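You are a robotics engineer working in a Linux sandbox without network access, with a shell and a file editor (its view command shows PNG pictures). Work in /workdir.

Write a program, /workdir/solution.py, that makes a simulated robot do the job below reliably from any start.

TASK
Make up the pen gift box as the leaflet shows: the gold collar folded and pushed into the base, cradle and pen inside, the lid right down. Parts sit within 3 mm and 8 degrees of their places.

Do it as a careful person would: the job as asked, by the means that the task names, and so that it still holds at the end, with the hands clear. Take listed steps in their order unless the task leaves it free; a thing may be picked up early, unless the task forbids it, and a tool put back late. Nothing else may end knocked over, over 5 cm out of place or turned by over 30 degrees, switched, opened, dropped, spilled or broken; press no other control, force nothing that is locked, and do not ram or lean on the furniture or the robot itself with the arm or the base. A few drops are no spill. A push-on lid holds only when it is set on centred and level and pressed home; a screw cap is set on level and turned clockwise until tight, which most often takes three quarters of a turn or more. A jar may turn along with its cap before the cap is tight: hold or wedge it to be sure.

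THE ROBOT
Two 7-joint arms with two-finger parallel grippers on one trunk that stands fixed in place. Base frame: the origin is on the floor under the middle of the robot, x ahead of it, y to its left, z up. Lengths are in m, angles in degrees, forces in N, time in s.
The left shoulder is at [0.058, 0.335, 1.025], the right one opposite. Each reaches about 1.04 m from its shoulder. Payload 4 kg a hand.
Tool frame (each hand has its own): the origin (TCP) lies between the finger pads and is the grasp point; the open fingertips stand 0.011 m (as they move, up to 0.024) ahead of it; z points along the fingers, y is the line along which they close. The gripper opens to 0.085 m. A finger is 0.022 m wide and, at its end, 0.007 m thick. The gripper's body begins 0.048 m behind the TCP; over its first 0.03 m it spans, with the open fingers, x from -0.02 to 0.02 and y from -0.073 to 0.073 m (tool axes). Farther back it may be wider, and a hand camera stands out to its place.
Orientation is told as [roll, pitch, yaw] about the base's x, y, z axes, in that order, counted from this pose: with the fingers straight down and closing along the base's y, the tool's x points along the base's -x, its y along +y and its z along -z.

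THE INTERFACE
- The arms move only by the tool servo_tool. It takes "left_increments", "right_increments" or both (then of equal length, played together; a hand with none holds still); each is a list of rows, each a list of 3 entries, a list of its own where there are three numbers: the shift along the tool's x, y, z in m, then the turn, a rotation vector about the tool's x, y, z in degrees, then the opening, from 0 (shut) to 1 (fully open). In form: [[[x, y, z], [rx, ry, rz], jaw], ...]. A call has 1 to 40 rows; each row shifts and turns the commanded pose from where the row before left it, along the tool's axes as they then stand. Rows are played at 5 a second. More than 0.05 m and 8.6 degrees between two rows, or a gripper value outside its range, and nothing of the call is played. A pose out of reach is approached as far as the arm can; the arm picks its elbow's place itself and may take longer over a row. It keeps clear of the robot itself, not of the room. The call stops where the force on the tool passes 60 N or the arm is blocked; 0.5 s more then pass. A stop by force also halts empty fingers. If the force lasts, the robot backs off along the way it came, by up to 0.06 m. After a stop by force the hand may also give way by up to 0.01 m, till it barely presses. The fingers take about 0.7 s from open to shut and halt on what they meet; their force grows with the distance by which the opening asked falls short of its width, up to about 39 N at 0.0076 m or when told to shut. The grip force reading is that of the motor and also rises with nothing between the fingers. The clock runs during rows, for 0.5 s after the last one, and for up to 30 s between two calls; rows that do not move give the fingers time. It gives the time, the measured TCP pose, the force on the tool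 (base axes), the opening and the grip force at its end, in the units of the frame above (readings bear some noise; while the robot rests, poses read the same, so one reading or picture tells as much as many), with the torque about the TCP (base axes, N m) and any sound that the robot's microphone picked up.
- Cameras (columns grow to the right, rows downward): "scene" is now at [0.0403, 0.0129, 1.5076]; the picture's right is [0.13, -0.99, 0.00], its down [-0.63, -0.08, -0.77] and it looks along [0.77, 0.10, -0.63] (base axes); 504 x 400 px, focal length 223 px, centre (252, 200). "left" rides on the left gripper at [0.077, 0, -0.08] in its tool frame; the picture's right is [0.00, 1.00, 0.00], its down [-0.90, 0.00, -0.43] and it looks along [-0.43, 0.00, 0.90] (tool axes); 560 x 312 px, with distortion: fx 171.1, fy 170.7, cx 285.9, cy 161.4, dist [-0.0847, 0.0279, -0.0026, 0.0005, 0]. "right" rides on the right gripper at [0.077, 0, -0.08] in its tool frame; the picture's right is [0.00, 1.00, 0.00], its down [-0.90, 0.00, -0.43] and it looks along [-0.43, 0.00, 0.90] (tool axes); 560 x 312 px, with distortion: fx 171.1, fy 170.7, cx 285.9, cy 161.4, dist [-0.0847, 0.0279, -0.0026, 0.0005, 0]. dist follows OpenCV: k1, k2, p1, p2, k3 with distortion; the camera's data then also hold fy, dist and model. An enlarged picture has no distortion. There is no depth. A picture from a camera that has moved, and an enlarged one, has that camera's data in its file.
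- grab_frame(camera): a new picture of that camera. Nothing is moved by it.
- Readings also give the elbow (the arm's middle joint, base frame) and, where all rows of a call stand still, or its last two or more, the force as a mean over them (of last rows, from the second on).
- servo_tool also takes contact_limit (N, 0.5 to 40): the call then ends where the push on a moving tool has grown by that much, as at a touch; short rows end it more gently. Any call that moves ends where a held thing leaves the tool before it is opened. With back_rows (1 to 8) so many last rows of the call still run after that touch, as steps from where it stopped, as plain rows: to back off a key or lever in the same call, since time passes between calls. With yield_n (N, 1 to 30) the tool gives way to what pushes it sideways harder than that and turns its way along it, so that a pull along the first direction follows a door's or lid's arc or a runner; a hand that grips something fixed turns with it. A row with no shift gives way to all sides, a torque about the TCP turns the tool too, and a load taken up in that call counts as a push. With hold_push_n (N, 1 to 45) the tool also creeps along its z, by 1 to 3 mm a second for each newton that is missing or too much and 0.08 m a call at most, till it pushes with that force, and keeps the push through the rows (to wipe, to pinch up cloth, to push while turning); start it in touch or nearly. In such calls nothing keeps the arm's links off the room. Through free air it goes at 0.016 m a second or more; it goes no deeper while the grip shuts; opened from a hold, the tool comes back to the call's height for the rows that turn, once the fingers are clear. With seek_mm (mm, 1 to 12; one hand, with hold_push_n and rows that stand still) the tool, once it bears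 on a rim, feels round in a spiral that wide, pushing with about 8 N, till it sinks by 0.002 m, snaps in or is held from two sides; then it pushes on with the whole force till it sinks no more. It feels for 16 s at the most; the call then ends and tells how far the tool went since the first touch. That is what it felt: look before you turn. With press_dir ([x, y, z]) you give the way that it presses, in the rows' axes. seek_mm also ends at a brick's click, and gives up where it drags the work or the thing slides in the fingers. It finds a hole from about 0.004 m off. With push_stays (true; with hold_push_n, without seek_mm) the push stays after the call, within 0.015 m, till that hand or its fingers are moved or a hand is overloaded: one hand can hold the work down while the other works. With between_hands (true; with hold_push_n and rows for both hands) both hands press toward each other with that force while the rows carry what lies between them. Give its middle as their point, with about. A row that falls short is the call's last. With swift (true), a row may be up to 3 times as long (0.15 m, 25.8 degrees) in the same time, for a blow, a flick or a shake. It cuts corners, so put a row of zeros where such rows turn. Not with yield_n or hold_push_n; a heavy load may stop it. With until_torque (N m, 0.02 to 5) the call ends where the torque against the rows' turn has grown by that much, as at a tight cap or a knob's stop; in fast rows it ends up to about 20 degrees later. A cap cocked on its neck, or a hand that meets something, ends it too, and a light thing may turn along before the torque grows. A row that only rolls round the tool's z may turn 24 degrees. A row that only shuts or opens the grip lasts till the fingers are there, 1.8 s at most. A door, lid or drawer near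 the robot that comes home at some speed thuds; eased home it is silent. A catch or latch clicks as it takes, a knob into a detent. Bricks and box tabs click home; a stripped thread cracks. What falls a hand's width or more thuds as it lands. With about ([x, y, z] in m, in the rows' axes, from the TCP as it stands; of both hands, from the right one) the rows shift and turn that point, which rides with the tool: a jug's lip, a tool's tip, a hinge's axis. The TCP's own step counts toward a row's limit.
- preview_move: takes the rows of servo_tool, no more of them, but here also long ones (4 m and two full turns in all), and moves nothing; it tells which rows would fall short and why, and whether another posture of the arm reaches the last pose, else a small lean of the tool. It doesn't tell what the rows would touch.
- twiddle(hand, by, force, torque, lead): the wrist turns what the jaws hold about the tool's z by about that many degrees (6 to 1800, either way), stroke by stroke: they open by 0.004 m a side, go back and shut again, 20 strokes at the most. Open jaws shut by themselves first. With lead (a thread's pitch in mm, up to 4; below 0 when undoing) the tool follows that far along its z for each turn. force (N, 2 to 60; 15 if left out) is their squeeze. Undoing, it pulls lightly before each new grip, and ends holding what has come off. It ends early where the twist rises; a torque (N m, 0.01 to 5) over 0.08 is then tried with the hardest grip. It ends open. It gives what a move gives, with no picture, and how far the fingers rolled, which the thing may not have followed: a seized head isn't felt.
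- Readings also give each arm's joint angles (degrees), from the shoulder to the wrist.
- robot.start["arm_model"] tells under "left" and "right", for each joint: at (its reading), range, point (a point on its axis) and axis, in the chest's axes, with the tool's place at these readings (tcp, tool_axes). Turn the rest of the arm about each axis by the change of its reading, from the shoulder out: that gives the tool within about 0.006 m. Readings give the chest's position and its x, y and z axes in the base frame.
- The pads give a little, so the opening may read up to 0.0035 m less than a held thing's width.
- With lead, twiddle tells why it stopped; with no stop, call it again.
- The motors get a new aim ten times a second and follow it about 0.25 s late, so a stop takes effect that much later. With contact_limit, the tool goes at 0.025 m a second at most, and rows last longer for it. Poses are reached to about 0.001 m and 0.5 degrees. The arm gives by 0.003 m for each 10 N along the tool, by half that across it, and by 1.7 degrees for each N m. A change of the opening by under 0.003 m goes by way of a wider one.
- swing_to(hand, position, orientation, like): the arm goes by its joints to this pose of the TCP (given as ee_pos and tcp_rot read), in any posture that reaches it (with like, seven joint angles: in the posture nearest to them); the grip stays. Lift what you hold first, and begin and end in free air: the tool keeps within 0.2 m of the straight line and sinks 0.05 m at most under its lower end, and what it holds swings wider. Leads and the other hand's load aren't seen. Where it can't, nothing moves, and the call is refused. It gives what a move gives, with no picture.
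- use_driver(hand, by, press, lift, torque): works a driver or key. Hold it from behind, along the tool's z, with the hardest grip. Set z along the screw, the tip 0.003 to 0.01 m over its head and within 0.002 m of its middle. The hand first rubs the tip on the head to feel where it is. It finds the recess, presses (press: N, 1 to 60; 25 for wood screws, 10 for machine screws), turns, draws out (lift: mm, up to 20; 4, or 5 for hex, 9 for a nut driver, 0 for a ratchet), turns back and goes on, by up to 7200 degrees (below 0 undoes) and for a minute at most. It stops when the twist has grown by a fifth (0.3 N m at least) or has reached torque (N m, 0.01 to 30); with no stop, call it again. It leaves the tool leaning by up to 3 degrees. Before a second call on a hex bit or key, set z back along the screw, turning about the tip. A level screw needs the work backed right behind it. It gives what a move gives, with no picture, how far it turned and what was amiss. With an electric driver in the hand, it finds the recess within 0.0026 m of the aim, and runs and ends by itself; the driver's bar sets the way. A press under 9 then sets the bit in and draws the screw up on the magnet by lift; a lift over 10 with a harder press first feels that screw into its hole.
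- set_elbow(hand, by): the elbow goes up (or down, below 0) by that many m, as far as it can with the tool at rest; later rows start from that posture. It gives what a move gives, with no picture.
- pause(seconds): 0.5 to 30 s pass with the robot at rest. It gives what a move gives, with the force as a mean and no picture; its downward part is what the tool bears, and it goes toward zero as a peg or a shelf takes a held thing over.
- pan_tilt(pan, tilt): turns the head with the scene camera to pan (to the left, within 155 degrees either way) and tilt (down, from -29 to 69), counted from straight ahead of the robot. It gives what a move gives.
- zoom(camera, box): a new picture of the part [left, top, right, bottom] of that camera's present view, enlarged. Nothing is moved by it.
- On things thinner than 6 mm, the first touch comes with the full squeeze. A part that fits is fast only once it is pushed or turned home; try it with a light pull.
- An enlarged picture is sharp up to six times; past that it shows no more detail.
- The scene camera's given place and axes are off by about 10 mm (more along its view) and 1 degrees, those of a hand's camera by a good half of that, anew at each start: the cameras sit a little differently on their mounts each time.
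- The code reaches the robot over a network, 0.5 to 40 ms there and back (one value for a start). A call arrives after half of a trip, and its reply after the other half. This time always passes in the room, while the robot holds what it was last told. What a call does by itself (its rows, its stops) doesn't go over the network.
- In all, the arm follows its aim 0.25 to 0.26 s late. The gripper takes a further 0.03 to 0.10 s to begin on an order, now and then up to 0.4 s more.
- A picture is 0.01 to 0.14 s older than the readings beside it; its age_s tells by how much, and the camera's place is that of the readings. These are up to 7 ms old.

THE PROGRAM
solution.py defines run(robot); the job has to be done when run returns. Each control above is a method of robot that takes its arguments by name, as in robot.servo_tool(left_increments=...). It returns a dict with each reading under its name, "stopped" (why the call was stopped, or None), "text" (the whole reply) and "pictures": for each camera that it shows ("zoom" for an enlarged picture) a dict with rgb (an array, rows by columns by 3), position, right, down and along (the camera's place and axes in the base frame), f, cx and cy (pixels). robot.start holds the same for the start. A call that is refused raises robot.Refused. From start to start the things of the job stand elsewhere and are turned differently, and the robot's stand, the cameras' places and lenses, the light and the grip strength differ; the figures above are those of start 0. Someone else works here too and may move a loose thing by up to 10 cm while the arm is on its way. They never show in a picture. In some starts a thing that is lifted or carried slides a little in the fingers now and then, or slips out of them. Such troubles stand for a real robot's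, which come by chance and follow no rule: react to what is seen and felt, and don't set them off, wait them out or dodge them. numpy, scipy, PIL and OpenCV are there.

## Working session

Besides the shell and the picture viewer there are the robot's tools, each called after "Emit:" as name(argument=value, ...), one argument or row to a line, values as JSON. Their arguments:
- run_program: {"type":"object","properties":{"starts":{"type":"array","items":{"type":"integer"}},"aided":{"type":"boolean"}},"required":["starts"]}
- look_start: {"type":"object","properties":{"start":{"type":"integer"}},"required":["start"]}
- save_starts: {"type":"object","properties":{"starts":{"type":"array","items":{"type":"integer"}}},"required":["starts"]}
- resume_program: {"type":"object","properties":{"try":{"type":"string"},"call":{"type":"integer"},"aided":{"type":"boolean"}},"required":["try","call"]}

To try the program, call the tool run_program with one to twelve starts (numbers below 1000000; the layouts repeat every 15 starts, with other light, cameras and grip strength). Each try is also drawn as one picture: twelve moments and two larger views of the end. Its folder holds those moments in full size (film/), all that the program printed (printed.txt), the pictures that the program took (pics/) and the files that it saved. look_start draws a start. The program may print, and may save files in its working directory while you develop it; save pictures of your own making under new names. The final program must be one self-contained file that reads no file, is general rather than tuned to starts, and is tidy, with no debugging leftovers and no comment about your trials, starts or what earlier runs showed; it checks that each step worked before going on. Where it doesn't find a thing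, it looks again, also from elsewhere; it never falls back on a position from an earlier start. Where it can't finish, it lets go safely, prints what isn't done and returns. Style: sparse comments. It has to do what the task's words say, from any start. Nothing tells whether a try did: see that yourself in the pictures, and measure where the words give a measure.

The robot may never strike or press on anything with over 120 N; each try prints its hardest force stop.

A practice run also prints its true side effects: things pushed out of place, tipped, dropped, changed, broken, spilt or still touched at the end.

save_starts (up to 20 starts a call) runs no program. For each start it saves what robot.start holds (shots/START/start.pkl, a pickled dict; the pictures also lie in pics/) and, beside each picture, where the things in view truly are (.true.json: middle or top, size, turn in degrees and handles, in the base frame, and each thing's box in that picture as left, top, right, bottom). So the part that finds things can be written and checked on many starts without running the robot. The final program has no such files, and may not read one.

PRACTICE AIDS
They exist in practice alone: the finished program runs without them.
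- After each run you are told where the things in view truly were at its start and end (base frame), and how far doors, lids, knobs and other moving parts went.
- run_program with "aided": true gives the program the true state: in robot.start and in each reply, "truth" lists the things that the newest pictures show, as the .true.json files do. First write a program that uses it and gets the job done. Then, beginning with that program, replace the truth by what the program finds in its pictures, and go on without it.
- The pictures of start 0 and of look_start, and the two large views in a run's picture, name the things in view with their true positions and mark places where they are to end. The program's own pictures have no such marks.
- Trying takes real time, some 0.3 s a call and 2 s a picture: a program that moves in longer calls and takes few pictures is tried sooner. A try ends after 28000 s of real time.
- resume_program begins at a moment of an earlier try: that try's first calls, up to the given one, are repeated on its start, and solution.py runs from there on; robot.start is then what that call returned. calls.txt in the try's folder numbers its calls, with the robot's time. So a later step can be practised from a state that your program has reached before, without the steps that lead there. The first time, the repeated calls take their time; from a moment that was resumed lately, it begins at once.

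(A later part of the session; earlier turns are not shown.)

Emit:
run_program(
  starts=[165,166,167,168,169,170,171,172,173,174,175,176],
  aided=true,
)

```text
start 165: the program ran to its end; ended at 589 s after 441 calls; force stops 0; side effects: none; picture: runs/063_start165/film.png
truly, at the start (base frame, m): pen box base middle [0.802, 0.118, 0.752], turned 177.0 degrees; gold card collar middle [0.627, 0.102, 0.753], turned -102.0 degrees; velvet pen cradle middle [0.744, 0.383, 0.751], turned 143.0 degrees; lacquer pen middle [0.565, -0.086, 0.746], turned 129.0 degrees; pen box lid middle [0.849, -0.25, 0.75], turned 36.0 degrees; gold card collar left wall middle [0.648, 0.198, 0.753], turned to -0.0 degrees (shut 90.0, open 0.0); gold card collar front wall middle [0.586, 0.111, 0.753], turned to -0.0 degrees (shut 90.0, open 0.0); gold card collar back wall middle [0.668, 0.093, 0.753], turned to -0.0 degrees (shut 90.0, open 0.0); gold card collar right wall middle [0.605, 0.006, 0.753], turned to -0.0 degrees (shut 90.0, open 0.0); pen rest middle [0.65, -0.2, 0.745], turned -90.0 degrees
truly, at the end (base frame, m): pen box base middle [0.707, 0.001, 0.752], turned 90.0 degrees; gold card collar middle [0.708, 0.001, 0.744], turned -90.0 degrees; velvet pen cradle middle [0.708, 0.0, 0.755], turned 90.0 degrees; lacquer pen middle [0.708, 0.002, 0.768], turned 90.0 degrees; pen box lid middle [0.708, 0.001, 0.774], turned 90.0 degrees; pen rest middle [0.65, -0.2, 0.745], turned -90.0 degrees
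truly, parts that move: gold card collar left wall turns from 90 (shut) to 0 (open) degrees: -0 at the start, -4.6 to 91 on the way, 90.5 at the end; gold card collar front wall turns from 90 (shut) to 0 (open) degrees: -0 at the start, -0 to 95.3 on the way, 88.3 at the end; gold card collar back wall turns from 90 (shut) to 0 (open) degrees: -0 at the start, -0.6 to 89.9 on the way, 89.7 at the end; gold card collar right wall turns from 90 (shut) to 0 (open) degrees: -0 at the start, -4.2 to 100.7 on the way, 87.8 at the end
collar: injected
The gift box is made up.

start 166: the program ran to its end; ended at 569 s after 432 calls; force stops 0; side effects: none; picture: runs/063_start166/film.png
truly, at the start (base frame, m): pen box base middle [0.817, 0.106, 0.752], turned 122.0 degrees; gold card collar middle [0.658, 0.161, 0.753], turned -80.0 degrees; velvet pen cradle middle [0.77, 0.315, 0.751], turned -175.0 degrees; lacquer pen middle [0.764, -0.236, 0.746], turned -12.0 degrees; pen box lid middle [0.715, -0.032, 0.75], turned 177.0 degrees; gold card collar left wall middle [0.641, 0.258, 0.753], turned to -0.0 degrees (shut 90.0, open 0.0); gold card collar front wall middle [0.617, 0.153, 0.753], turned to -0.0 degrees (shut 90.0, open 0.0); pen rest middle [0.65, -0.2, 0.745], turned -90.0 degrees; gold card collar back wall middle [0.699, 0.168, 0.753], turned to -0.0 degrees (shut 90.0, open 0.0)
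truly, at the end (base frame, m): pen box base middle [0.572, -0.092, 0.752], turned 91.0 degrees; gold card collar middle [0.572, -0.093, 0.744], turned -89.0 degrees; velvet pen cradle middle [0.573, -0.093, 0.755], turned 91.0 degrees; lacquer pen middle [0.573, -0.095, 0.767], turned 91.0 degrees; pen box lid middle [0.572, -0.093, 0.774], turned 91.0 degrees; gold card collar right wall middle [0.573, -0.175, 0.76], turned to 89.3 degrees (shut 90.0, open 0.0); pen rest middle [0.65, -0.2, 0.745], turned -90.0 degrees
truly, parts that move: gold card collar left wall turns from 90 (shut) to 0 (open) degrees: -0 at the start, -3.6 to 95.2 on the way, 88.9 at the end; gold card collar front wall turns from 90 (shut) to 0 (open) degrees: -0 at the start, -0 to 90.2 on the way, 89.9 at the end; gold card collar back wall turns from 90 (shut) to 0 (open) degrees: -0 at the start, -0 to 88.2 on the way, 88.1 at the end; gold card collar right wall turns from 90 (shut) to 0 (open) degrees: -0 at the start, -4.4 to 90 on the way, 89.3 at the end
collar: the collar does not sit squarely on the base
The gift box is made up.

start 167: the program ran to its end; ended at 997 s after 626 calls; force stops 0; side effects: none; picture: runs/063_start167/film.png
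truly, at the start (base frame, m): pen box base middle [0.856, 0.149, 0.752], turned 171.0 degrees; gold card collar middle [0.664, 0.11, 0.753], turned -88.0 degrees; velvet pen cradle middle [0.762, 0.315, 0.751], turned -126.0 degrees; lacquer pen middle [0.657, -0.12, 0.746], turned -118.0 degrees; pen box lid middle [0.848, -0.008, 0.75], turned 45.0 degrees; pen rest middle [0.7, -0.15, 0.745], turned -90.0 degrees; gold card collar left wall middle [0.661, 0.209, 0.753], turned to -0.0 degrees (shut 90.0, open 0.0); gold card collar front wall middle [0.623, 0.109, 0.753], turned to -0.0 degrees (shut 90.0, open 0.0); gold card collar right wall middle [0.668, 0.012, 0.753], turned to -0.0 degrees (shut 90.0, open 0.0); gold card collar back wall middle [0.706, 0.112, 0.753], turned to -0.0 degrees (shut 90.0, open 0.0)
truly, at the end (base frame, m): pen box base middle [0.62, 0.013, 0.752], turned 104.0 degrees; gold card collar middle [0.849, -0.008, 0.741], turned -135.0 degrees; velvet pen cradle middle [0.849, -0.009, 0.752], turned 45.0 degrees; lacquer pen middle [0.849, -0.008, 0.764], turned -135.0 degrees; pen box lid middle [0.848, -0.009, 0.767], turned 45.0 degrees
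truly, parts that move: gold card collar left wall turns from 90 (shut) to 0 (open) degrees: -0 at the start, -3.7 to 96.8 on the way, 92.9 at the end; gold card collar front wall turns from 90 (shut) to 0 (open) degrees: -0 at the start, -0.1 to 90 on the way, 89.4 at the end; gold card collar right wall turns from 90 (shut) to 0 (open) degrees: -0 at the start, -4.6 to 87.1 on the way, 86.5 at the end; gold card collar back wall turns from 90 (shut) to 0 (open) degrees: -0 at the start, -0 to 89.5 on the way, 88.6 at the end
collar: injected
pen: the pen is not in its place
lid: the box is not where it was
lid: the box is not where it was
lid: the box is not where it was
lid: the box is nowhere to be seen
lid: the box is nowhere to be seen
lid: the box is nowhere to be seen
lid: the box is nowhere to be seen
lid: the box is not where it was
Not done: lid

start 168: the program ran to its end; ended at 616 s after 440 calls; force stops 0; side effects: none; picture: runs/063_start168/film.png
truly, at the start (base frame, m): pen box base middle [0.832, 0.013, 0.752], turned 120.0 degrees; gold card collar middle [0.684, -0.04, 0.753], turned -106.0 degrees; velvet pen cradle middle [0.768, 0.297, 0.751], turned 122.0 degrees; lacquer pen middle [0.568, -0.2, 0.751], turned -85.0 degrees; pen box lid middle [0.787, -0.297, 0.75], turned 130.0 degrees; pen rest middle [0.568, -0.2, 0.745], turned -85.0 degrees; gold card collar right wall middle [0.656, -0.135, 0.753], turned to -0.0 degrees (shut 90.0, open 0.0); gold card collar front wall middle [0.644, -0.028, 0.753], turned to -0.0 degrees (shut 90.0, open 0.0); gold card collar left wall middle [0.711, 0.055, 0.753], turned to -0.0 degrees (shut 90.0, open 0.0); gold card collar back wall middle [0.724, -0.052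, 0.753], turned to -0.0 degrees (shut 90.0, open 0.0)
truly, at the end (base frame, m): pen box base middle [0.588, 0.061, 0.752], turned 76.0 degrees; gold card collar middle [0.588, 0.062, 0.744], turned -104.0 degrees; velvet pen cradle middle [0.588, 0.063, 0.755], turned 76.0 degrees; lacquer pen middle [0.588, 0.062, 0.767], turned 76.0 degrees; pen box lid middle [0.588, 0.06, 0.774], turned -104.0 degrees; pen rest middle [0.569, -0.2, 0.745], turned -85.0 degrees
truly, parts that move: gold card collar right wall turns from 90 (shut) to 0 (open) degrees: -0 at the start, -4.2 to 100.9 on the way, 86.9 at the end; gold card collar front wall turns from 90 (shut) to 0 (open) degrees: -0 at the start, -0 to 89.5 on the way, 88.4 at the end; gold card collar left wall turns from 90 (shut) to 0 (open) degrees: -0 at the start, -4.9 to 92.2 on the way, 91.9 at the end; gold card collar back wall turns from 90 (shut) to 0 (open) degrees: -0 at the start, -0.9 to 89.8 on the way, 89.5 at the end
pen: the pen is not in its place
The gift box is made up.

start 169: the program ran to its end; ended at 616 s after 457 calls; force stops 0; side effects: none; picture: runs/063_start169/film.png
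truly, at the start (base frame, m): pen box base middle [0.816, 0.15, 0.752], turned -13.0 degrees; gold card collar middle [0.65, 0.148, 0.753], turned -86.0 degrees; velvet pen cradle middle [0.737, 0.35, 0.751], turned -135.0 degrees; lacquer pen middle [0.628, -0.245, 0.746], turned -38.0 degrees; pen box lid middle [0.781, -0.044, 0.75], turned 50.0 degrees; pen rest middle [0.63, -0.132, 0.745], turned -104.0 degrees; gold card collar right wall middle [0.657, 0.049, 0.753], turned to -0.0 degrees (shut 90.0, open 0.0); gold card collar front wall middle [0.608, 0.144, 0.753], turned to -0.0 degrees (shut 90.0, open 0.0); gold card collar left wall middle [0.642, 0.246, 0.753], turned to -0.0 degrees (shut 90.0, open 0.0); gold card collar back wall middle [0.691, 0.151, 0.753], turned to -0.0 degrees (shut 90.0, open 0.0)
truly, at the end (base frame, m): pen box base middle [0.566, -0.033, 0.752], turned -90.0 degrees; gold card collar middle [0.566, -0.033, 0.744], turned -90.0 degrees; velvet pen cradle middle [0.567, -0.033, 0.755], turned 90.0 degrees; lacquer pen middle [0.567, -0.034, 0.767], turned 90.0 degrees; pen box lid middle [0.566, -0.034, 0.774], turned 90.0 degrees
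truly, parts that move: gold card collar right wall turns from 90 (shut) to 0 (open) degrees: -0 at the start, -4.6 to 88.8 on the way, 88.1 at the end; gold card collar front wall turns from 90 (shut) to 0 (open) degrees: -0 at the start, -0 to 89.5 on the way, 88.5 at the end; gold card collar left wall turns from 90 (shut) to 0 (open) degrees: -0 at the start, -3.9 to 95.8 on the way, 90.1 at the end; gold card collar back wall turns from 90 (shut) to 0 (open) degrees: -0 at the start, -0 to 89.6 on the way, 89.5 at the end
collar: the held thing left the tool
pen: the pen is not in its place
The gift box is made up.

start 170: the program ran to its end; ended at 632 s after 469 calls; force stops 0; side effects: none; picture: runs/063_start170/film.png
truly, at the start (base frame, m): pen box base middle [0.812, 0.073, 0.752], turned -173.0 degrees; gold card collar middle [0.641, 0.072, 0.753], turned -89.0 degrees; velvet pen cradle middle [0.723, 0.323, 0.751], turned -127.0 degrees; lacquer pen middle [0.542, -0.189, 0.746], turned 88.0 degrees; pen box lid middle [0.835, -0.244, 0.75], turned 94.0 degrees; gold card collar left wall middle [0.64, 0.171, 0.753], turned to -0.0 degrees (shut 90.0, open 0.0); gold card collar front wall middle [0.599, 0.072, 0.753], turned to -0.0 degrees (shut 90.0, open 0.0); gold card collar back wall middle [0.683, 0.073, 0.753], turned to -0.0 degrees (shut 90.0, open 0.0); gold card collar right wall middle [0.642, -0.026, 0.753], turned to -0.0 degrees (shut 90.0, open 0.0); pen rest middle [0.618, -0.127, 0.745], turned -78.0 degrees
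truly, at the end (base frame, m): pen box base middle [0.585, 0.271, 0.752], turned 75.0 degrees; gold card collar middle [0.585, 0.271, 0.744], turned -105.0 degrees; velvet pen cradle middle [0.586, 0.272, 0.755], turned 74.0 degrees; lacquer pen middle [0.585, 0.27, 0.767], turned 74.0 degrees; pen box lid middle [0.585, 0.269, 0.774], turned 75.0 degrees; gold card collar left wall middle [0.607, 0.349, 0.76], turned to 94.7 degrees (shut 90.0, open 0.0); gold card collar front wall middle [0.561, 0.278, 0.76], turned to 88.8 degrees (shut 90.0, open 0.0); gold card collar back wall middle [0.61, 0.265, 0.76], turned to 89.2 degrees (shut 90.0, open 0.0); gold card collar right wall middle [0.563, 0.191, 0.76], turned to 86.5 degrees (shut 90.0, open 0.0)
truly, parts that move: gold card collar left wall turns from 90 (shut) to 0 (open) degrees: -0 at the start, -5 to 95.4 on the way, 94.7 at the end; gold card collar front wall turns from 90 (shut) to 0 (open) degrees: -0 at the start, -0 to 89.8 on the way, 88.8 at the end; gold card collar back wall turns from 90 (shut) to 0 (open) degrees: -0 at the start, -0.4 to 89.5 on the way, 89.2 at the end; gold card collar right wall turns from 90 (shut) to 0 (open) degrees: -0 at the start, -3.9 to 95.6 on the way, 86.5 at the end
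collar: the held thing left the tool
pen: the pen is not in its place
The gift box is made up.

start 171: the program ran to its end; ended at 595 s after 444 calls; force stops 0; side effects: none; picture: runs/063_start171/film.png
truly, at the start (base frame, m): pen box base middle [0.826, 0.268, 0.752], turned -91.0 degrees; gold card collar middle [0.607, 0.186, 0.753], turned -80.0 degrees; velvet pen cradle middle [0.702, 0.377, 0.751], turned -85.0 degrees; lacquer pen middle [0.584, -0.06, 0.746], turned -105.0 degrees; pen box lid middle [0.726, 0.076, 0.75], turned -84.0 degrees; gold card collar left wall middle [0.59, 0.284, 0.753], turned to -0.0 degrees (shut 90.0, open 0.0); pen rest middle [0.65, -0.1, 0.745], turned -90.0 degrees; gold card collar right wall middle [0.623, 0.089, 0.753], turned to -0.0 degrees (shut 90.0, open 0.0); gold card collar front wall middle [0.565, 0.179, 0.753], turned to -0.0 degrees (shut 90.0, open 0.0); gold card collar back wall middle [0.648, 0.194, 0.753], turned to -0.0 degrees (shut 90.0, open 0.0)
truly, at the end (base frame, m): pen box base middle [0.582, -0.242, 0.752], turned -89.0 degrees; gold card collar middle [0.582, -0.242, 0.744], turned -89.0 degrees; velvet pen cradle middle [0.583, -0.243, 0.755], turned -89.0 degrees; lacquer pen middle [0.582, -0.242, 0.767], turned -89.0 degrees; pen box lid middle [0.582, -0.241, 0.774], turned -89.0 degrees; gold card collar right wall middle [0.583, -0.324, 0.76], turned to 92.3 degrees (shut 90.0, open 0.0); gold card collar front wall middle [0.557, -0.242, 0.76], turned to 89.2 degrees (shut 90.0, open 0.0); gold card collar back wall middle [0.608, -0.242, 0.76], turned to 88.8 degrees (shut 90.0, open 0.0); wooden block middle [0.607, 0.186, 0.746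], turned -80.0 degrees; gold card collar left wall middle [0.581, -0.159, 0.76], turned to 86.7 degrees (shut 90.0, open 0.0)
truly, parts that move: gold card collar left wall turns from 90 (shut) to 0 (open) degrees: -0 at the start, -3.8 to 101.2 on the way, 86.7 at the end; gold card collar right wall turns from 90 (shut) to 0 (open) degrees: -0 at the start, -4.3 to 92.9 on the way, 92.3 at the end; gold card collar front wall turns from 90 (shut) to 0 (open) degrees: -0 at the start, -0 to 89.5 on the way, 89.2 at the end; gold card collar back wall turns from 90 (shut) to 0 (open) degrees: -0 at the start, -0 to 89.2 on the way, 88.8 at the end
collar: injected
pen: the pen is not in its place
The gift box is made up.

start 172: the program ran to its end; ended at 715 s after 557 calls; force stops 0; side effects: none; picture: runs/063_start172/film.png
truly, at the start (base frame, m): pen box base middle [0.783, 0.039, 0.752], turned -86.0 degrees; gold card collar middle [0.637, -0.064, 0.753], turned -80.0 degrees; velvet pen cradle middle [0.756, 0.229, 0.751], turned -119.0 degrees; lacquer pen middle [0.594, -0.321, 0.749], turned -17.0 degrees; pen box lid middle [0.843, -0.19, 0.75], turned -99.0 degrees; gold card collar front wall middle [0.596, -0.071, 0.753], turned to -0.0 degrees (shut 90.0, open 0.0); gold card collar right wall middle [0.655, -0.161, 0.753], turned to -0.0 degrees (shut 90.0, open 0.0); pen rest middle [0.634, -0.32, 0.745], turned -82.0 degrees; gold card collar back wall middle [0.679, -0.056, 0.753], turned to -0.0 degrees (shut 90.0, open 0.0); gold card collar left wall middle [0.62, 0.033, 0.753], turned to -0.0 degrees (shut 90.0, open 0.0)
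truly, at the end (base frame, m): pen box base middle [0.58, 0.168, 0.752], turned -89.0 degrees; gold card collar middle [0.58, 0.168, 0.744], turned -89.0 degrees; velvet pen cradle middle [0.58, 0.168, 0.755], turned 91.0 degrees; lacquer pen middle [0.58, 0.167, 0.767], turned 91.0 degrees; pen box lid middle [0.58, 0.167, 0.774], turned -89.0 degrees; pen rest middle [0.634, -0.321, 0.745], turned -82.0 degrees; gold card collar left wall middle [0.579, 0.25, 0.76], turned to 91.1 degrees (shut 90.0, open 0.0); gold card collar front wall middle [0.555, 0.168, 0.76], turned to 89.2 degrees (shut 90.0, open 0.0); gold card collar back wall middle [0.606, 0.169, 0.76], turned to 88.7 degrees (shut 90.0, open 0.0)
truly, parts that move: gold card collar front wall turns from 90 (shut) to 0 (open) degrees: -0 at the start, -0 to 89.9 on the way, 89.2 at the end; gold card collar right wall turns from 90 (shut) to 0 (open) degrees: -0 at the start, -4.5 to 87.5 on the way, 87.4 at the end; gold card collar back wall turns from 90 (shut) to 0 (open) degrees: -0 at the start, -0 to 89.2 on the way, 88.7 at the end; gold card collar left wall turns from 90 (shut) to 0 (open) degrees: -0 at the start, -3.6 to 96.3 on the way, 91.1 at the end
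collar: stopped in row 3 (left hand): the held thing left the tool; the commanded pose is now the measured one
collar: the collar does not sit squarely on the base
pen: the pen is not in its place
The gift box is made up.

start 173: the program ran to its end; ended at 636 s after 467 calls; force stops 0; side effects: none; picture: runs/063_start173/film.png
truly, at the start (base frame, m): pen box base middle [0.752, -0.098, 0.752], turned -95.0 degrees; gold card collar middle [0.636, -0.107, 0.753], turned -99.0 degrees; velvet pen cradle middle [0.67, 0.209, 0.751], turned -86.0 degrees; lacquer pen middle [0.71, -0.32, 0.746], turned 76.0 degrees; pen box lid middle [0.821, -0.39, 0.75], turned 94.0 degrees; pen rest middle [0.65, -0.3, 0.745], turned -90.0 degrees; gold card collar right wall middle [0.621, -0.205, 0.753], turned to -0.0 degrees (shut 90.0, open 0.0); gold card collar front wall middle [0.595, -0.101, 0.753], turned to -0.0 degrees (shut 90.0, open 0.0); gold card collar back wall middle [0.677, -0.113, 0.753], turned to -0.0 degrees (shut 90.0, open 0.0); gold card collar left wall middle [0.651, -0.009, 0.753], turned to -0.0 degrees (shut 90.0, open 0.0)
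truly, at the end (base frame, m): pen box base middle [0.581, 0.108, 0.752], turned -90.0 degrees; gold card collar middle [0.581, 0.108, 0.744], turned -90.0 degrees; velvet pen cradle middle [0.582, 0.108, 0.755], turned -90.0 degrees; lacquer pen middle [0.582, 0.108, 0.767], turned 90.0 degrees; pen box lid middle [0.582, 0.108, 0.774], turned -90.0 degrees; pen rest middle [0.65, -0.3, 0.745], turned -90.0 degrees; gold card collar left wall middle [0.581, 0.191, 0.76], turned to 89.3 degrees (shut 90.0, open 0.0)
truly, parts that move: gold card collar right wall turns from 90 (shut) to 0 (open) degrees: -0 at the start, -4.6 to 88.9 on the way, 88.8 at the end; gold card collar front wall turns from 90 (shut) to 0 (open) degrees: -0 at the start, -0 to 89.9 on the way, 89.6 at the end; gold card collar back wall turns from 90 (shut) to 0 (open) degrees: -0 at the start, -0.5 to 89.3 on the way, 88.3 at the end; gold card collar left wall turns from 90 (shut) to 0 (open) degrees: -0 at the start, -3.6 to 95.9 on the way, 89.3 at the end
collar: injected
pen: the pen is not in its place
The gift box is made up.

start 174: the program ran to its end; ended at 636 s after 470 calls; force stops 0; side effects: none; picture: runs/063_start174/film.png
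truly, at the start (base frame, m): pen box base middle [0.82, -0.001, 0.752], turned 59.0 degrees; gold card collar middle [0.665, 0.096, 0.753], turned -103.0 degrees; velvet pen cradle middle [0.786, 0.313, 0.751], turned 30.0 degrees; lacquer pen middle [0.609, -0.125, 0.75], turned -170.0 degrees; pen box lid middle [0.781, -0.239, 0.75], turned 72.0 degrees; gold card collar front wall middle [0.624, 0.106, 0.753], turned to -0.0 degrees (shut 90.0, open 0.0); gold card collar left wall middle [0.688, 0.192, 0.753], turned to -0.0 degrees (shut 90.0, open 0.0); pen rest middle [0.635, -0.108, 0.745], turned -91.0 degrees; gold card collar back wall middle [0.706, 0.086, 0.753], turned to -0.0 degrees (shut 90.0, open 0.0); gold card collar right wall middle [0.642, 0.0, 0.753], turned to -0.0 degrees (shut 90.0, open 0.0)
truly, at the end (base frame, m): pen box base middle [0.612, 0.254, 0.752], turned 61.0 degrees; gold card collar middle [0.612, 0.255, 0.744], turned -119.0 degrees; velvet pen cradle middle [0.612, 0.254, 0.755], turned -119.0 degrees; lacquer pen middle [0.612, 0.254, 0.767], turned 61.0 degrees; pen box lid middle [0.611, 0.253, 0.774], turned 61.0 degrees; gold card collar left wall middle [0.652, 0.325, 0.76], turned to 94.1 degrees (shut 90.0, open 0.0); gold card collar front wall middle [0.59, 0.267, 0.76], turned to 88.6 degrees (shut 90.0, open 0.0); gold card collar back wall middle [0.635, 0.242, 0.76], turned to 89.4 degrees (shut 90.0, open 0.0); gold card collar right wall middle [0.572, 0.182, 0.76], turned to 86.6 degrees (shut 90.0, open 0.0)
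truly, parts that move: gold card collar front wall turns from 90 (shut) to 0 (open) degrees: -0 at the start, -0 to 89.6 on the way, 88.6 at the end; gold card collar left wall turns from 90 (shut) to 0 (open) degrees: -0 at the start, -4.4 to 94.4 on the way, 94.1 at the end; gold card collar back wall turns from 90 (shut) to 0 (open) degrees: -0 at the start, -1.1 to 89.6 on the way, 89.4 at the end; gold card collar right wall turns from 90 (shut) to 0 (open) degrees: -0 at the start, -4.2 to 101.3 on the way, 86.6 at the end
collar: the collar does not sit squarely on the base
pen: the pen is not in its place
The gift box is made up.

start 175: the program ran to its end; ended at 623 s after 470 calls; force stops 0; side effects: none; picture: runs/063_start175/film.png
truly, at the start (base frame, m): pen box base middle [0.839, 0.035, 0.752], turned 93.0 degrees; gold card collar middle [0.667, 0.004, 0.753], turned -80.0 degrees; velvet pen cradle middle [0.628, 0.212, 0.751], turned 38.0 degrees; lacquer pen middle [0.608, -0.293, 0.746], turned -47.0 degrees; pen box lid middle [0.788, -0.258, 0.75], turned 150.0 degrees; pen rest middle [0.65, -0.2, 0.745], turned -90.0 degrees; gold card collar left wall middle [0.65, 0.101, 0.753], turned to -0.0 degrees (shut 90.0, open 0.0); gold card collar right wall middle [0.685, -0.093, 0.753], turned to -0.0 degrees (shut 90.0, open 0.0); gold card collar front wall middle [0.626, -0.004, 0.753], turned to -0.0 degrees (shut 90.0, open 0.0); gold card collar back wall middle [0.708, 0.011, 0.753], turned to -0.0 degrees (shut 90.0, open 0.0)
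truly, at the end (base frame, m): pen box base middle [0.563, -0.119, 0.752], turned 90.0 degrees; gold card collar middle [0.563, -0.118, 0.744], turned -90.0 degrees; velvet pen cradle middle [0.563, -0.118, 0.755], turned 90.0 degrees; lacquer pen middle [0.563, -0.117, 0.767], turned 90.0 degrees; pen box lid middle [0.562, -0.119, 0.774], turned -90.0 degrees; gold card collar right wall middle [0.563, -0.201, 0.76], turned to 87.9 degrees (shut 90.0, open 0.0); pen rest middle [0.65, -0.2, 0.745], turned -90.0 degrees
truly, parts that move: gold card collar left wall turns from 90 (shut) to 0 (open) degrees: -0 at the start, -4.3 to 96.1 on the way, 90.4 at the end; gold card collar right wall turns from 90 (shut) to 0 (open) degrees: -0 at the start, -4.7 to 87.9 on the way, 87.9 at the end; gold card collar front wall turns from 90 (shut) to 0 (open) degrees: -0 at the start, -0 to 88.7 on the way, 88.1 at the end; gold card collar back wall turns from 90 (shut) to 0 (open) degrees: -0 at the start, -1.1 to 90.5 on the way, 89.8 at the end
collar: the held thing left the tool
cradle: stopped in row 8 (left hand): the held thing left the tool; the commanded pose is now the measured one
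pen: the pen is not in its place
The gift box is made up.

start 176: the program ran to its end; ended at 630 s after 460 calls; force stops 0; side effects: none; picture: runs/063_start176/film.png
truly, at the start (base frame, m): pen box base middle [0.81, 0.165, 0.752], turned 12.0 degrees; gold card collar middle [0.626, 0.116, 0.753], turned -110.0 degrees; velvet pen cradle middle [0.741, 0.269, 0.751], turned -179.0 degrees; lacquer pen middle [0.623, -0.018, 0.746], turned 10.0 degrees; pen box lid middle [0.759, -0.014, 0.75], turned 76.0 degrees; gold card collar right wall middle [0.593, 0.023, 0.753], turned to -0.0 degrees (shut 90.0, open 0.0); pen rest middle [0.65, -0.15, 0.745], turned -90.0 degrees; gold card collar front wall middle [0.587, 0.13, 0.753], turned to -0.0 degrees (shut 90.0, open 0.0); gold card collar back wall middle [0.665, 0.102, 0.753], turned to -0.0 degrees (shut 90.0, open 0.0); gold card collar left wall middle [0.659, 0.209, 0.753], turned to -0.0 degrees (shut 90.0, open 0.0)
truly, at the end (base frame, m): pen box base middle [0.575, -0.226, 0.752], turned -90.0 degrees; gold card collar middle [0.575, -0.226, 0.744], turned -90.0 degrees; velvet pen cradle middle [0.575, -0.227, 0.755], turned 90.0 degrees; lacquer pen middle [0.575, -0.226, 0.767], turned 90.0 degrees; pen box lid middle [0.575, -0.227, 0.774], turned 90.0 degrees; gold card collar right wall middle [0.575, -0.309, 0.76], turned to 87.4 degrees (shut 90.0, open 0.0); gold card collar front wall middle [0.549, -0.226, 0.76], turned to 89.1 degrees (shut 90.0, open 0.0); gold card collar back wall middle [0.601, -0.226, 0.76], turned to 88.9 degrees (shut 90.0, open 0.0); gold card collar left wall middle [0.575, -0.144, 0.76], turned to 91.0 degrees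 (shut 90.0, open 0.0)
truly, parts that move: gold card collar right wall turns from 90 (shut) to 0 (open) degrees: -0 at the start, -5.5 to 100.4 on the way, 87.4 at the end; gold card collar front wall turns from 90 (shut) to 0 (open) degrees: -0 at the start, -1.3 to 89.2 on the way, 89.1 at the end; gold card collar back wall turns from 90 (shut) to 0 (open) degrees: -0 at the start, -2.2 to 89.9 on the way, 88.9 at the end; gold card collar left wall turns from 90 (shut) to 0 (open) degrees: -0 at the start, -4.4 to 91.5 on the way, 91 at the end
collar: the held thing left the tool
pen: stopped in row 3 (right hand): the held thing left the tool; the commanded pose is now the measured one
pen: the pen is not in its place
The gift box is made up.
```

```bash
cd /workdir && sed -n '/===== pen/,$p' runs/063_start167/log.txt | cut -c1-230 | head -120
```

```text
[297 424s] ===== pen
[298 424s] #48 pen  scene [ 657.  -116.9  740.2] tilt [-0.2  0. ] [-0.1] m [0.63] err [0.1 3.2 0.2] yaw -0.3
[298 424s] #49 rest  scene [ 699.  -152.7  740.2] tilt [0. 0.]  m [0.84] err [-1.  -2.7  0.2] yaw 0.5
[298 424s] stands 0.875 [-0.16 -0.32  0.  ] -0.0749 green 0.6463785
[301 432s] #50 pen  right [ 657.3 -119.8  740.4] tilt [-0.3  0. ] [0.] m [0.98] err [0.3 0.3 0.4] yaw 0.3
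[302 432s] #51 rest  right [ 700.9 -150.1  740.2] tilt [0. 0.]  m [0.96] err [ 0.9 -0.1  0.2] yaw 0.4
[305 434s] #52 pen  right [ 657.  -120.   740.8] tilt [-0.2  0. ] [-0.1] m [0.98 0.97] err [-0.   0.   0.8] yaw 0.3
[305 434s] grip pen 1.5509 gap 0.026 tilt 11.8441 at [-3.66  0.   25.26] None
[305 434s] take pen roll -0.0055
[311 441s] grasp right pen width 0.0123 force 24.8 [-0.1 -0.3  0.1] [-0.4   0.16  1.05]
[314 444s] #53 pen held right [ 656.4 -120.1  799.9] tilt [-0.5 -0.2] [-0.] m [0.96] err [ 0.4 -0.   0.9] yaw 0.4
[317 447s] stands 0.9498 [ 0.16  0.09 -0.  ] -0.3898 green 0.8256517
[318 447s] #54 pen held right [619.2  14.1 799. ] tilt [-0.2  0. ] [0.2] m [0.88 0.91] err [0.2 0.1 0. ] yaw 0.2
[321 449s] stands 0.9545 [ 0.14  0.08 -0.  ] -0.4037 green 0.8269742
[322 449s] #55 pen held right [618.7  14.2 789.1] tilt [-0.1  0. ] [0.3] m [0.96 0.89] err [-0.3  0.2  0.1] yaw -0.3
[323 451s] ease [-0.38  0.71  6.99] [-0.09  0.08 -0.01] [ 1.   0.2 -0.4] [-0.03 -0.02 -0.01]
[324 451s] ease [-0.28 -0.59  4.69] [-0.07 -0.02 -0.03] [-0.9  0.2 -1.4] [-0.02  0.    0.  ]
[325 452s] ease [-0.08  0.01  2.59] [-0.07 -0.02 -0.03] [0.7 0.7 0.4] [ 0.    0.01 -0.01]
[326 453s] ease [ 0.32 -0.09  1.09] [-0.07 -0.02 -0.03] [ 0.2  0.4 -0.2] [-0.02 -0.02 -0.01]
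[327 453s] ease [ 0.12  0.11 -0.31] [-0.07 -0.02 -0.03] [ 0.4  0.3 -0.9] [0.   0.02 0.01]
[327 453s] poised pen [-0.7  1.2 31. ] yaw 0 tilt 1
[327 453s] FAULT ('pen', 4, 0, 0)
[333 460s] pen before [-0.37 -0.16 -0.86]
[336 463s] pen down [ 0.73 -0.76 -0.66] [-0.1  0.7  0.3] pen[0.619, 0.017, 0.771] y-76.0 t1 cradle[0.621, 0.014, 0.755] y105.0 t0
[344 473s] #56 box  right [619.2  13.4 740.1] tilt [-0. -0.] [88.4 87.3 89.3 87.4  0.   0.1] m [0.95] err [-0.8  0.4  0.1] yaw 0.7
[347 476s] #57 box  right [619.4  13.4 740.1] tilt [-0. -0.] [88.4 87.3 89.4 87.6  0.2  0.1] m [0.97 0.98] err [-0.6  0.4  0.1] yaw 0.7
[347 476s] #58 cradle packed right [620.4  13.1 744.6] tilt [-0. -0.]  m [0.9  0.65] err [0.4 0.2 0.6] yaw 0.6
[347 476s] #59 pen packed right [619.3  17.2 762.1] tilt [ 1.4 -0. ] [0.3] m [1.   0.99] err [0.3 0.  0.1] yaw 0.0
[351 483s] aim 0.9534 [-0.05 -0.01 -0.41  0.01 -0.01 -0.04]
[351 483s] SETBACK the pen is not in its place at work:1801 > <lambda>:1793 > pack:1962 > pack:1652
[351 483s] ===== pen
[352 483s] #60 pen  scene [639.   18.  760.7] tilt [0. 0.] [0.] m 0 err [20.   1.  -1.3] yaw -3.0
[352 483s] #61 rest  scene [ 699.4 -152.4  740.2] tilt [-0. -0.]  m [0.84] err [-0.6 -2.4  0.2] yaw 0.7
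[352 483s] stands 0.8955 [0.07 0.08 0.  ] -0.2219 green 0.6480965
[355 491s] #62 box  left [619.5  13.4 740.2] tilt [ 0. -0.] [88.4 87.3 89.4 87.5  0.2  0. ] m [0.98] err [-0.5  0.4  0.2] yaw 0.7
[358 494s] #63 box  left [619.2  13.3 740.2] tilt [-0. -0.] [88.4 87.2 89.2 87.4  0.2  0.1] m [0.98 0.99] err [-0.8  0.3  0.2] yaw 0.7
[358 494s] #64 cradle packed left [620.3  13.1 744.1] tilt [-0.3 -0. ]  m [0.88 0.95] err [0.3 0.1 0.1] yaw 0.5
[358 494s] #65 pen packed left [619.4  16.8 761.1] tilt [ 1.1 -0. ] [0.3] m [0.97 1.  ] err [ 0.5 -0.4 -0.9] yaw -0.1
[363 504s] aim 0.9468 [ 0.06  0.08 -0.38 -0.01  0.   -0.06]
[366 510s] #66 pen  left [619.3  16.9 760.9] tilt [-0.  0.] [0.3] m [0.98] err [ 0.3 -0.1 -1.1] yaw -0.3
[366 510s] #67 pen  left [600.2 105.3 740.2] tilt [0. 0.] [0.] m 0 err [-18.8  88.3 -21.8] yaw -3.0
[369 514s] #68 pen  left [619.4  16.8 761.2] tilt [-0.2 -0. ] [0.6] m [1.] err [ 0.4 -0.2 -0.8] yaw -0.5
[372 516s] #69 pen  left [619.1  16.9 762. ] tilt [ 1.4 -0. ] [0.5] m [1. 1.] err [ 0.1 -0.3  0. ] yaw 0.0
[372 516s] grip pen 2.1012 gap 0.019 tilt 2.5625 at [ 1.23  0.   23.79] None
[379 525s] grasp left pen width 0.0121 force 24.9 [ 0.2 -0.1  1. ] [0.38 0.53 0.09]
[382 528s] pen down [0.13 0.39 0.2 ] [-0.4 -0.3  0.1] pen[0.62, 0.014, 0.771] y-75.0 t4 cradle[0.621, 0.014, 0.755] y105.0 t0
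[390 537s] #70 box  left [619.9  13.2 740.2] tilt [ 0.2 -0.1] [88.4 87.2 89.2 87.3  0.2  0.1] m [0.97] err [-0.1 -0.8  0.2] yaw -0.1
[393 542s] #71 box  left [619.9  13.4 740.2] tilt [-0. -0.] [88.4 87.2 89.1 87.2  0.2 -0. ] m [0.76 0.98] err [-0.1 -0.6  0.2] yaw -0.1
[393 542s] #72 cradle packed left [620.7  13.3 744.5] tilt [-0.3 -0. ]  m [0.88 0.92] err [-0.3 -0.7  0.5] yaw -0.3
[393 542s] #73 pen packed left [620.9  13.7 761.1] tilt [-0.1 -0. ] [0.2] m [1.   0.99] err [-0.1 -0.3  0.1] yaw -0.2
[398 551s] aim 0.9638 [ 0.05  0.04 -0.45  0.    0.   -0.05]
[398 551s] DONE pen base[0.62, 0.014, 0.752] y105.0 t0 collar[0.62, 0.014, 0.744] y-75.0 t0 cradle[0.621, 0.014, 0.755] y105.0 t0 pen[0.621, 0.014, 0.767] y-75.0 t4 lid[0.848, -0.008, 0.75] y45.0 t0
[398 551s] ===== lid
[399 551s] #74 rest  scene [ 699.7 -152.8  740.2] tilt [-0. -0.]  m [0.84] err [-0.3 -2.8  0.2] yaw 0.7
[399 551s] stands 0.8806 [ 0.06 -0.3   0.  ] -0.0391 green 0.64747846
[402 558s] #75 lid  right [848.2  -8.5 740.1] tilt [0. 0.]  m [0.99] err [ 0.2 -0.5  0.1] yaw 0.5
[405 561s] #76 lid  right [848.1  -8.4 740.1] tilt [-0.  0.]  m [0.99 0.94] err [ 0.1 -0.4  0.1] yaw 0.4
[405 561s] grip lid 2.3725 gap 0.072 tilt 35.0 at [-7.34  0.   25.71] None
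[405 561s] take lid roll -0.0
[411 569s] grasp right lid width 0.058 force 27.9 [ 0.1 -0.9  1. ] [-0.48 -0.53 -1.4 ]
[414 571s] #77 lid held right [849.1  -8.3 800.1] tilt [ 0.1 -0. ]  m [0.99] err [ 0.1 -0.3  0.1] yaw 0.5 t0
[417 574s] stands 0.9817 [-0.24 -0.33 -0.  ] -0.367 green 0.83543444
[418 574s] #78 lid held right [620.   13.1 799.6] tilt [-0.   0.1]  m [0.99 0.97] err [ 0.1  0.1 -0.4] yaw 0.6 t0
[421 577s] stands 0.9639 [-0.89  0.14  0.  ] -0.2848 green 0.84056324
[422 577s] #79 lid held right [619.7  13.4 788.2] tilt [-0.1  0.1]  m [0.99 0.97] err [-0.2  0.4 -0.8] yaw 0.6 t0
[423 578s] ease [-0.59  0.5   6.91] [ 0.01  0.11 -0.3 ] [-0.4 -0.7 -0.1] [-0.01  0.02 -0.02]
[424 579s] ease [ 0.41 -0.5   4.41] [-0.08  0.08 -0.3 ] [-0.2 -0.5  0.4] [0.02 0.01 0.  ]
[425 580s] ease [0.11 0.2  3.31] [-0.08  0.08 -0.3 ] [ 0.2  0.5 -0.6] [-0.01  0.   -0.01]
[426 580s] ease [0.31 0.4  0.81] [ 0.01  0.11 -0.3 ] [-0.6  0.1 -0.6] [0.   0.04 0.01]
[427 581s] ease [ 0.31 -0.7  -0.09] [ 0.01  0.11 -0.3 ] [ 0.1 -0.6 -0.5] [ 0.    0.   -0.02]
[427 581s] poised lid [-2.2 -0.5 46. ] yaw -1 tilt 0
[429 582s] #80 lid held right [620.7  12.3 779.9] tilt [0.  0.1]  m [0.98] err [-0.2  0.3 -0.1] yaw 0.6 t0
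[429 582s] last look [-0.12  0.17 -0.05]
[429 582s] ease [ 0.21 -0.5   8.76] [-0.08  0.08 -0.3 ] [-0.5  0.1 -0.9] [ 0.   -0.01  0.  ]
[430 583s] ease [ 0.21 -0.5   6.16] [ 0.01  0.11 -0.3 ] [ 0.5 -0.4 -0.9] [0.03 0.   0.02]
[431 584s] ease [0.11 0.6  4.46] [-0.08  0.08 -0.3 ] [-0.7  0.1  0.2] [ 0.01 -0.01  0.02]
[432 584s] ease [0.11 0.   3.76] [ 0.04  0.03 -0.16] [ 0.5 -0.2  1.6] [ 0.04 -0.01  0.07]
[433 585s] ease [-0.09  0.1   3.36] [ 0.08 -0.13 -0.27] [-0.1  0.1  5.7] [ 0.02 -0.03  0.08]
[434 586s] ease [0.21 0.3  3.26] [ 0.04  0.03 -0.26] [0.3 0.  6.8] [-0.09  0.07  0.04]
[435 587s] LANDED [ 0.31  0.4  10.06] [-0.4 -0.6  5.4] 7.4727
[436 588s] relieved [-0.29  0.2  10.06] [0.6 0.8 3.9]
[437 589s] MOVED gold card collar [0.62, 0.014, 0.744] -75.0 -> [0.62, 0.014, 0.763] -75.0 tilt 0 hand 0.07 lid_step>insert_lid>start_lid>move
[437 589s] MOVED velvet pen cradle [0.621, 0.014, 0.755] 104.0 -> [0.621, 0.014, 0.775] 104.0 tilt 0 hand 0.06 lid_step>insert_lid>start_lid>move
[437 589s] MOVED lacquer pen [0.621, 0.014, 0.767] -76.0 -> [0.621, 0.014, 0.786] -76.0 tilt 5 hand 0.05 lid_step>insert_lid>start_lid>move
[438 590s] MOVED gold card collar [0.62, 0.014, 0.763] -75.0 -> [0.62, 0.014, 0.774] -75.0 tilt 0 hand 0.06 start_lid>hover>hover>travel
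[438 590s] MOVED velvet pen cradle [0.621, 0.014, 0.775] 104.0 -> [0.621, 0.014, 0.786] 104.0 tilt 0 hand 0.05 start_lid>hover>hover>travel
[438 590s] MOVED lacquer pen [0.621, 0.014, 0.786] -76.0 -> [0.62, 0.014, 0.797] -76.0 tilt 5 hand 0.04 start_lid>hover>hover>travel
[441 593s] MOVED gold card collar [0.62, 0.014, 0.774] -76.0 -> [0.619, -0.246, 0.795] -75.0 tilt 0 hand 0.28 start_lid>hover>hover>travel
[441 593s] MOVED velvet pen cradle [0.621, 0.014, 0.786] 104.0 -> [0.62, -0.247, 0.806] 105.0 tilt 0 hand 0.28 start_lid>hover>hover>travel
[441 593s] MOVED lacquer pen [0.621, 0.014, 0.797] -76.0 -> [0.62, -0.246, 0.818] -75.0 tilt 5 hand 0.27 start_lid>hover>hover>travel
[444 598s] #81 box  left [619.9  13.4 740.2] tilt [0. 0.] [88.4 87.2 89.1 87.2  0.2 -0. ] m 0 err [-0.1  0.4  0.2] yaw 0.9
[445 598s] #82 box  left [618.9  12.4 740.2] tilt [0. 0.] [88.3 88.3 88.3 88.3  0.   0. ] m 0 err [-1.1 -0.6  0.2] yaw -2.0
[445 598s] SETBACK the box is not where it was at work:1801 > lid_step:1960 > lid_step:1743 > insert_lid:1735 > start_lid:1710 > hover:1937 > hover:1330 > measure_box:1243 > measure:1236 > sight:931
[448 609s] MOVED gold card collar [0.619, -0.246, 0.794] -75.0 -> [0.849, -0.007, 0.775] -135.0 tilt 0 hand 0.32 _run_code>recover>put_back>travel
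[448 609s] MOVED velvet pen cradle [0.62, -0.247, 0.806] 105.0 -> [0.849, -0.008, 0.786] 45.0 tilt 0 hand 0.32 _run_code>recover>put_back>travel
[448 609s] MOVED lacquer pen [0.62, -0.246, 0.817] -75.0 -> [0.85, -0.008, 0.798] -135.0 tilt 7 hand 0.32 _run_code>recover>put_back>travel
[449 613s] MOVED gold card collar [0.849, -0.007, 0.775] -135.0 -> [0.849, -0.006, 0.741] -135.0 tilt 0 hand 0.01 _run_code>recover>put_back>lower
[449 613s] MOVED velvet pen cradle [0.849, -0.008, 0.786] 45.0 -> [0.849, -0.008, 0.752] 45.0 tilt 0 hand 0.01 _run_code>recover>put_back>lower
[449 613s] MOVED lacquer pen [0.85, -0.008, 0.798] -135.0 -> [0.85, -0.007, 0.764] -135.0 tilt 8 hand 0.02 _run_code>recover>put_back>lower
[455 622s] ===== lid
[457 623s] #83 box  scene [620.2  12.5 740.2] tilt [0. 0.] [88.3 88.3 88.3 88.3  0.   0. ] m 0 err [ 0.2 -0.5  0.2] yaw 0.6
[457 623s] #84 box  scene [860.  -12.4 740.2] tilt [-0.  0.] [88.3 88.3 88.3 88.3  0.   0. ] m [0.64] err [240.  -25.4   0.2] yaw -56.0
[457 623s] #85 rest  scene [ 699.7 -152.9  740.2] tilt [-0. -0.]  m [0.88] err [-0.3 -2.9  0.2] yaw 0.6
[457 623s] spot box [ 628.   -225.    740.21] 105.0 score 0.0174
[460 631s] #86 box  right [860.  -12.4 740.2] tilt [0. 0.] [88.3 88.3 88.3 88.3  0.   0. ] m 0 err [240.  -25.4   0.2] yaw -56.0
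[461 631s] #87 box  right [853.   -4.4 740.2] tilt [0. 0.] [88.3 88.3 88.3 88.3  0.   0. ] m 0 err [233.  -17.4   0.2] yaw -62.0
[461 631s] #88 box  right [1082.5  -10.9  740.2] tilt [-0.  0.] [88.3 88.3 88.3 88.3  0.   0. ] m 0 err [462.5 -23.9   0.2] yaw 1.3
[461 631s] SETBACK the box is not where it was at work:1801 > lid_step:1960 > lid_step:1741 > prepare:1290 > shift:1219 > approach:1073 > sight:931
[462 641s] ===== lid
[464 642s] #89 box  scene [620.1  12.9 740.2] tilt [0. 0.] [88.3 88.3 88.3 88.3  0.   0. ] m 0 err [ 0.1 -0.1  0.2] yaw 0.6
[464 642s] #90 box  scene [860.  -12.6 740.2] tilt [-0.  0.] [88.3 88.3 88.3 88.3  0.   0. ] m [0.74] err [240.  -25.6   0.2] yaw -56.1
[464 642s] #91 rest  scene [ 699.7 -152.8  740.2] tilt [-0. -0.]  m [0.88] err [-0.3 -2.8  0.2] yaw 0.6
[464 642s] spot box [ 628.   -225.    740.21] 105.0 score 0.0174
[467 650s] #92 box  right [860.  -12.6 740.2] tilt [0. 0.] [88.3 88.3 88.3 88.3  0.   0. ] m 0 err [240.  -25.6   0.2] yaw -56.1
[468 650s] #93 box  right [856.   -4.6 740.2] tilt [0. 0.] [88.3 88.3 88.3 88.3  0.   0. ] m 0 err [236.  -17.6   0.2] yaw -56.0
[468 650s] #94 box  right [1082.   -10.6  740.2] tilt [-0.  0.] [88.3 88.3 88.3 88.3  0.   0. ] m 0 err [462.  -23.6   0.2] yaw 1.1
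[468 650s] SETBACK the box is not where it was at work:1801 > lid_step:1960 > lid_step:1741 > prepare:1290 > shift:1219 > approach:1073 > sight:931
[469 660s] ===== lid
[471 661s] #95 box  scene [620.2  12.5 740.2] tilt [0. 0.] [88.3 88.3 88.3 88.3  0.   0. ] m 0 err [ 0.2 -0.5  0.2] yaw 0.6
[471 661s] #96 box  scene [859.8 -13.3 740.2] tilt [-0.  0.] [88.3 88.3 88.3 88.3  0.   0. ] m [0.67] err [239.8 -26.3   0.2] yaw -55.9
```

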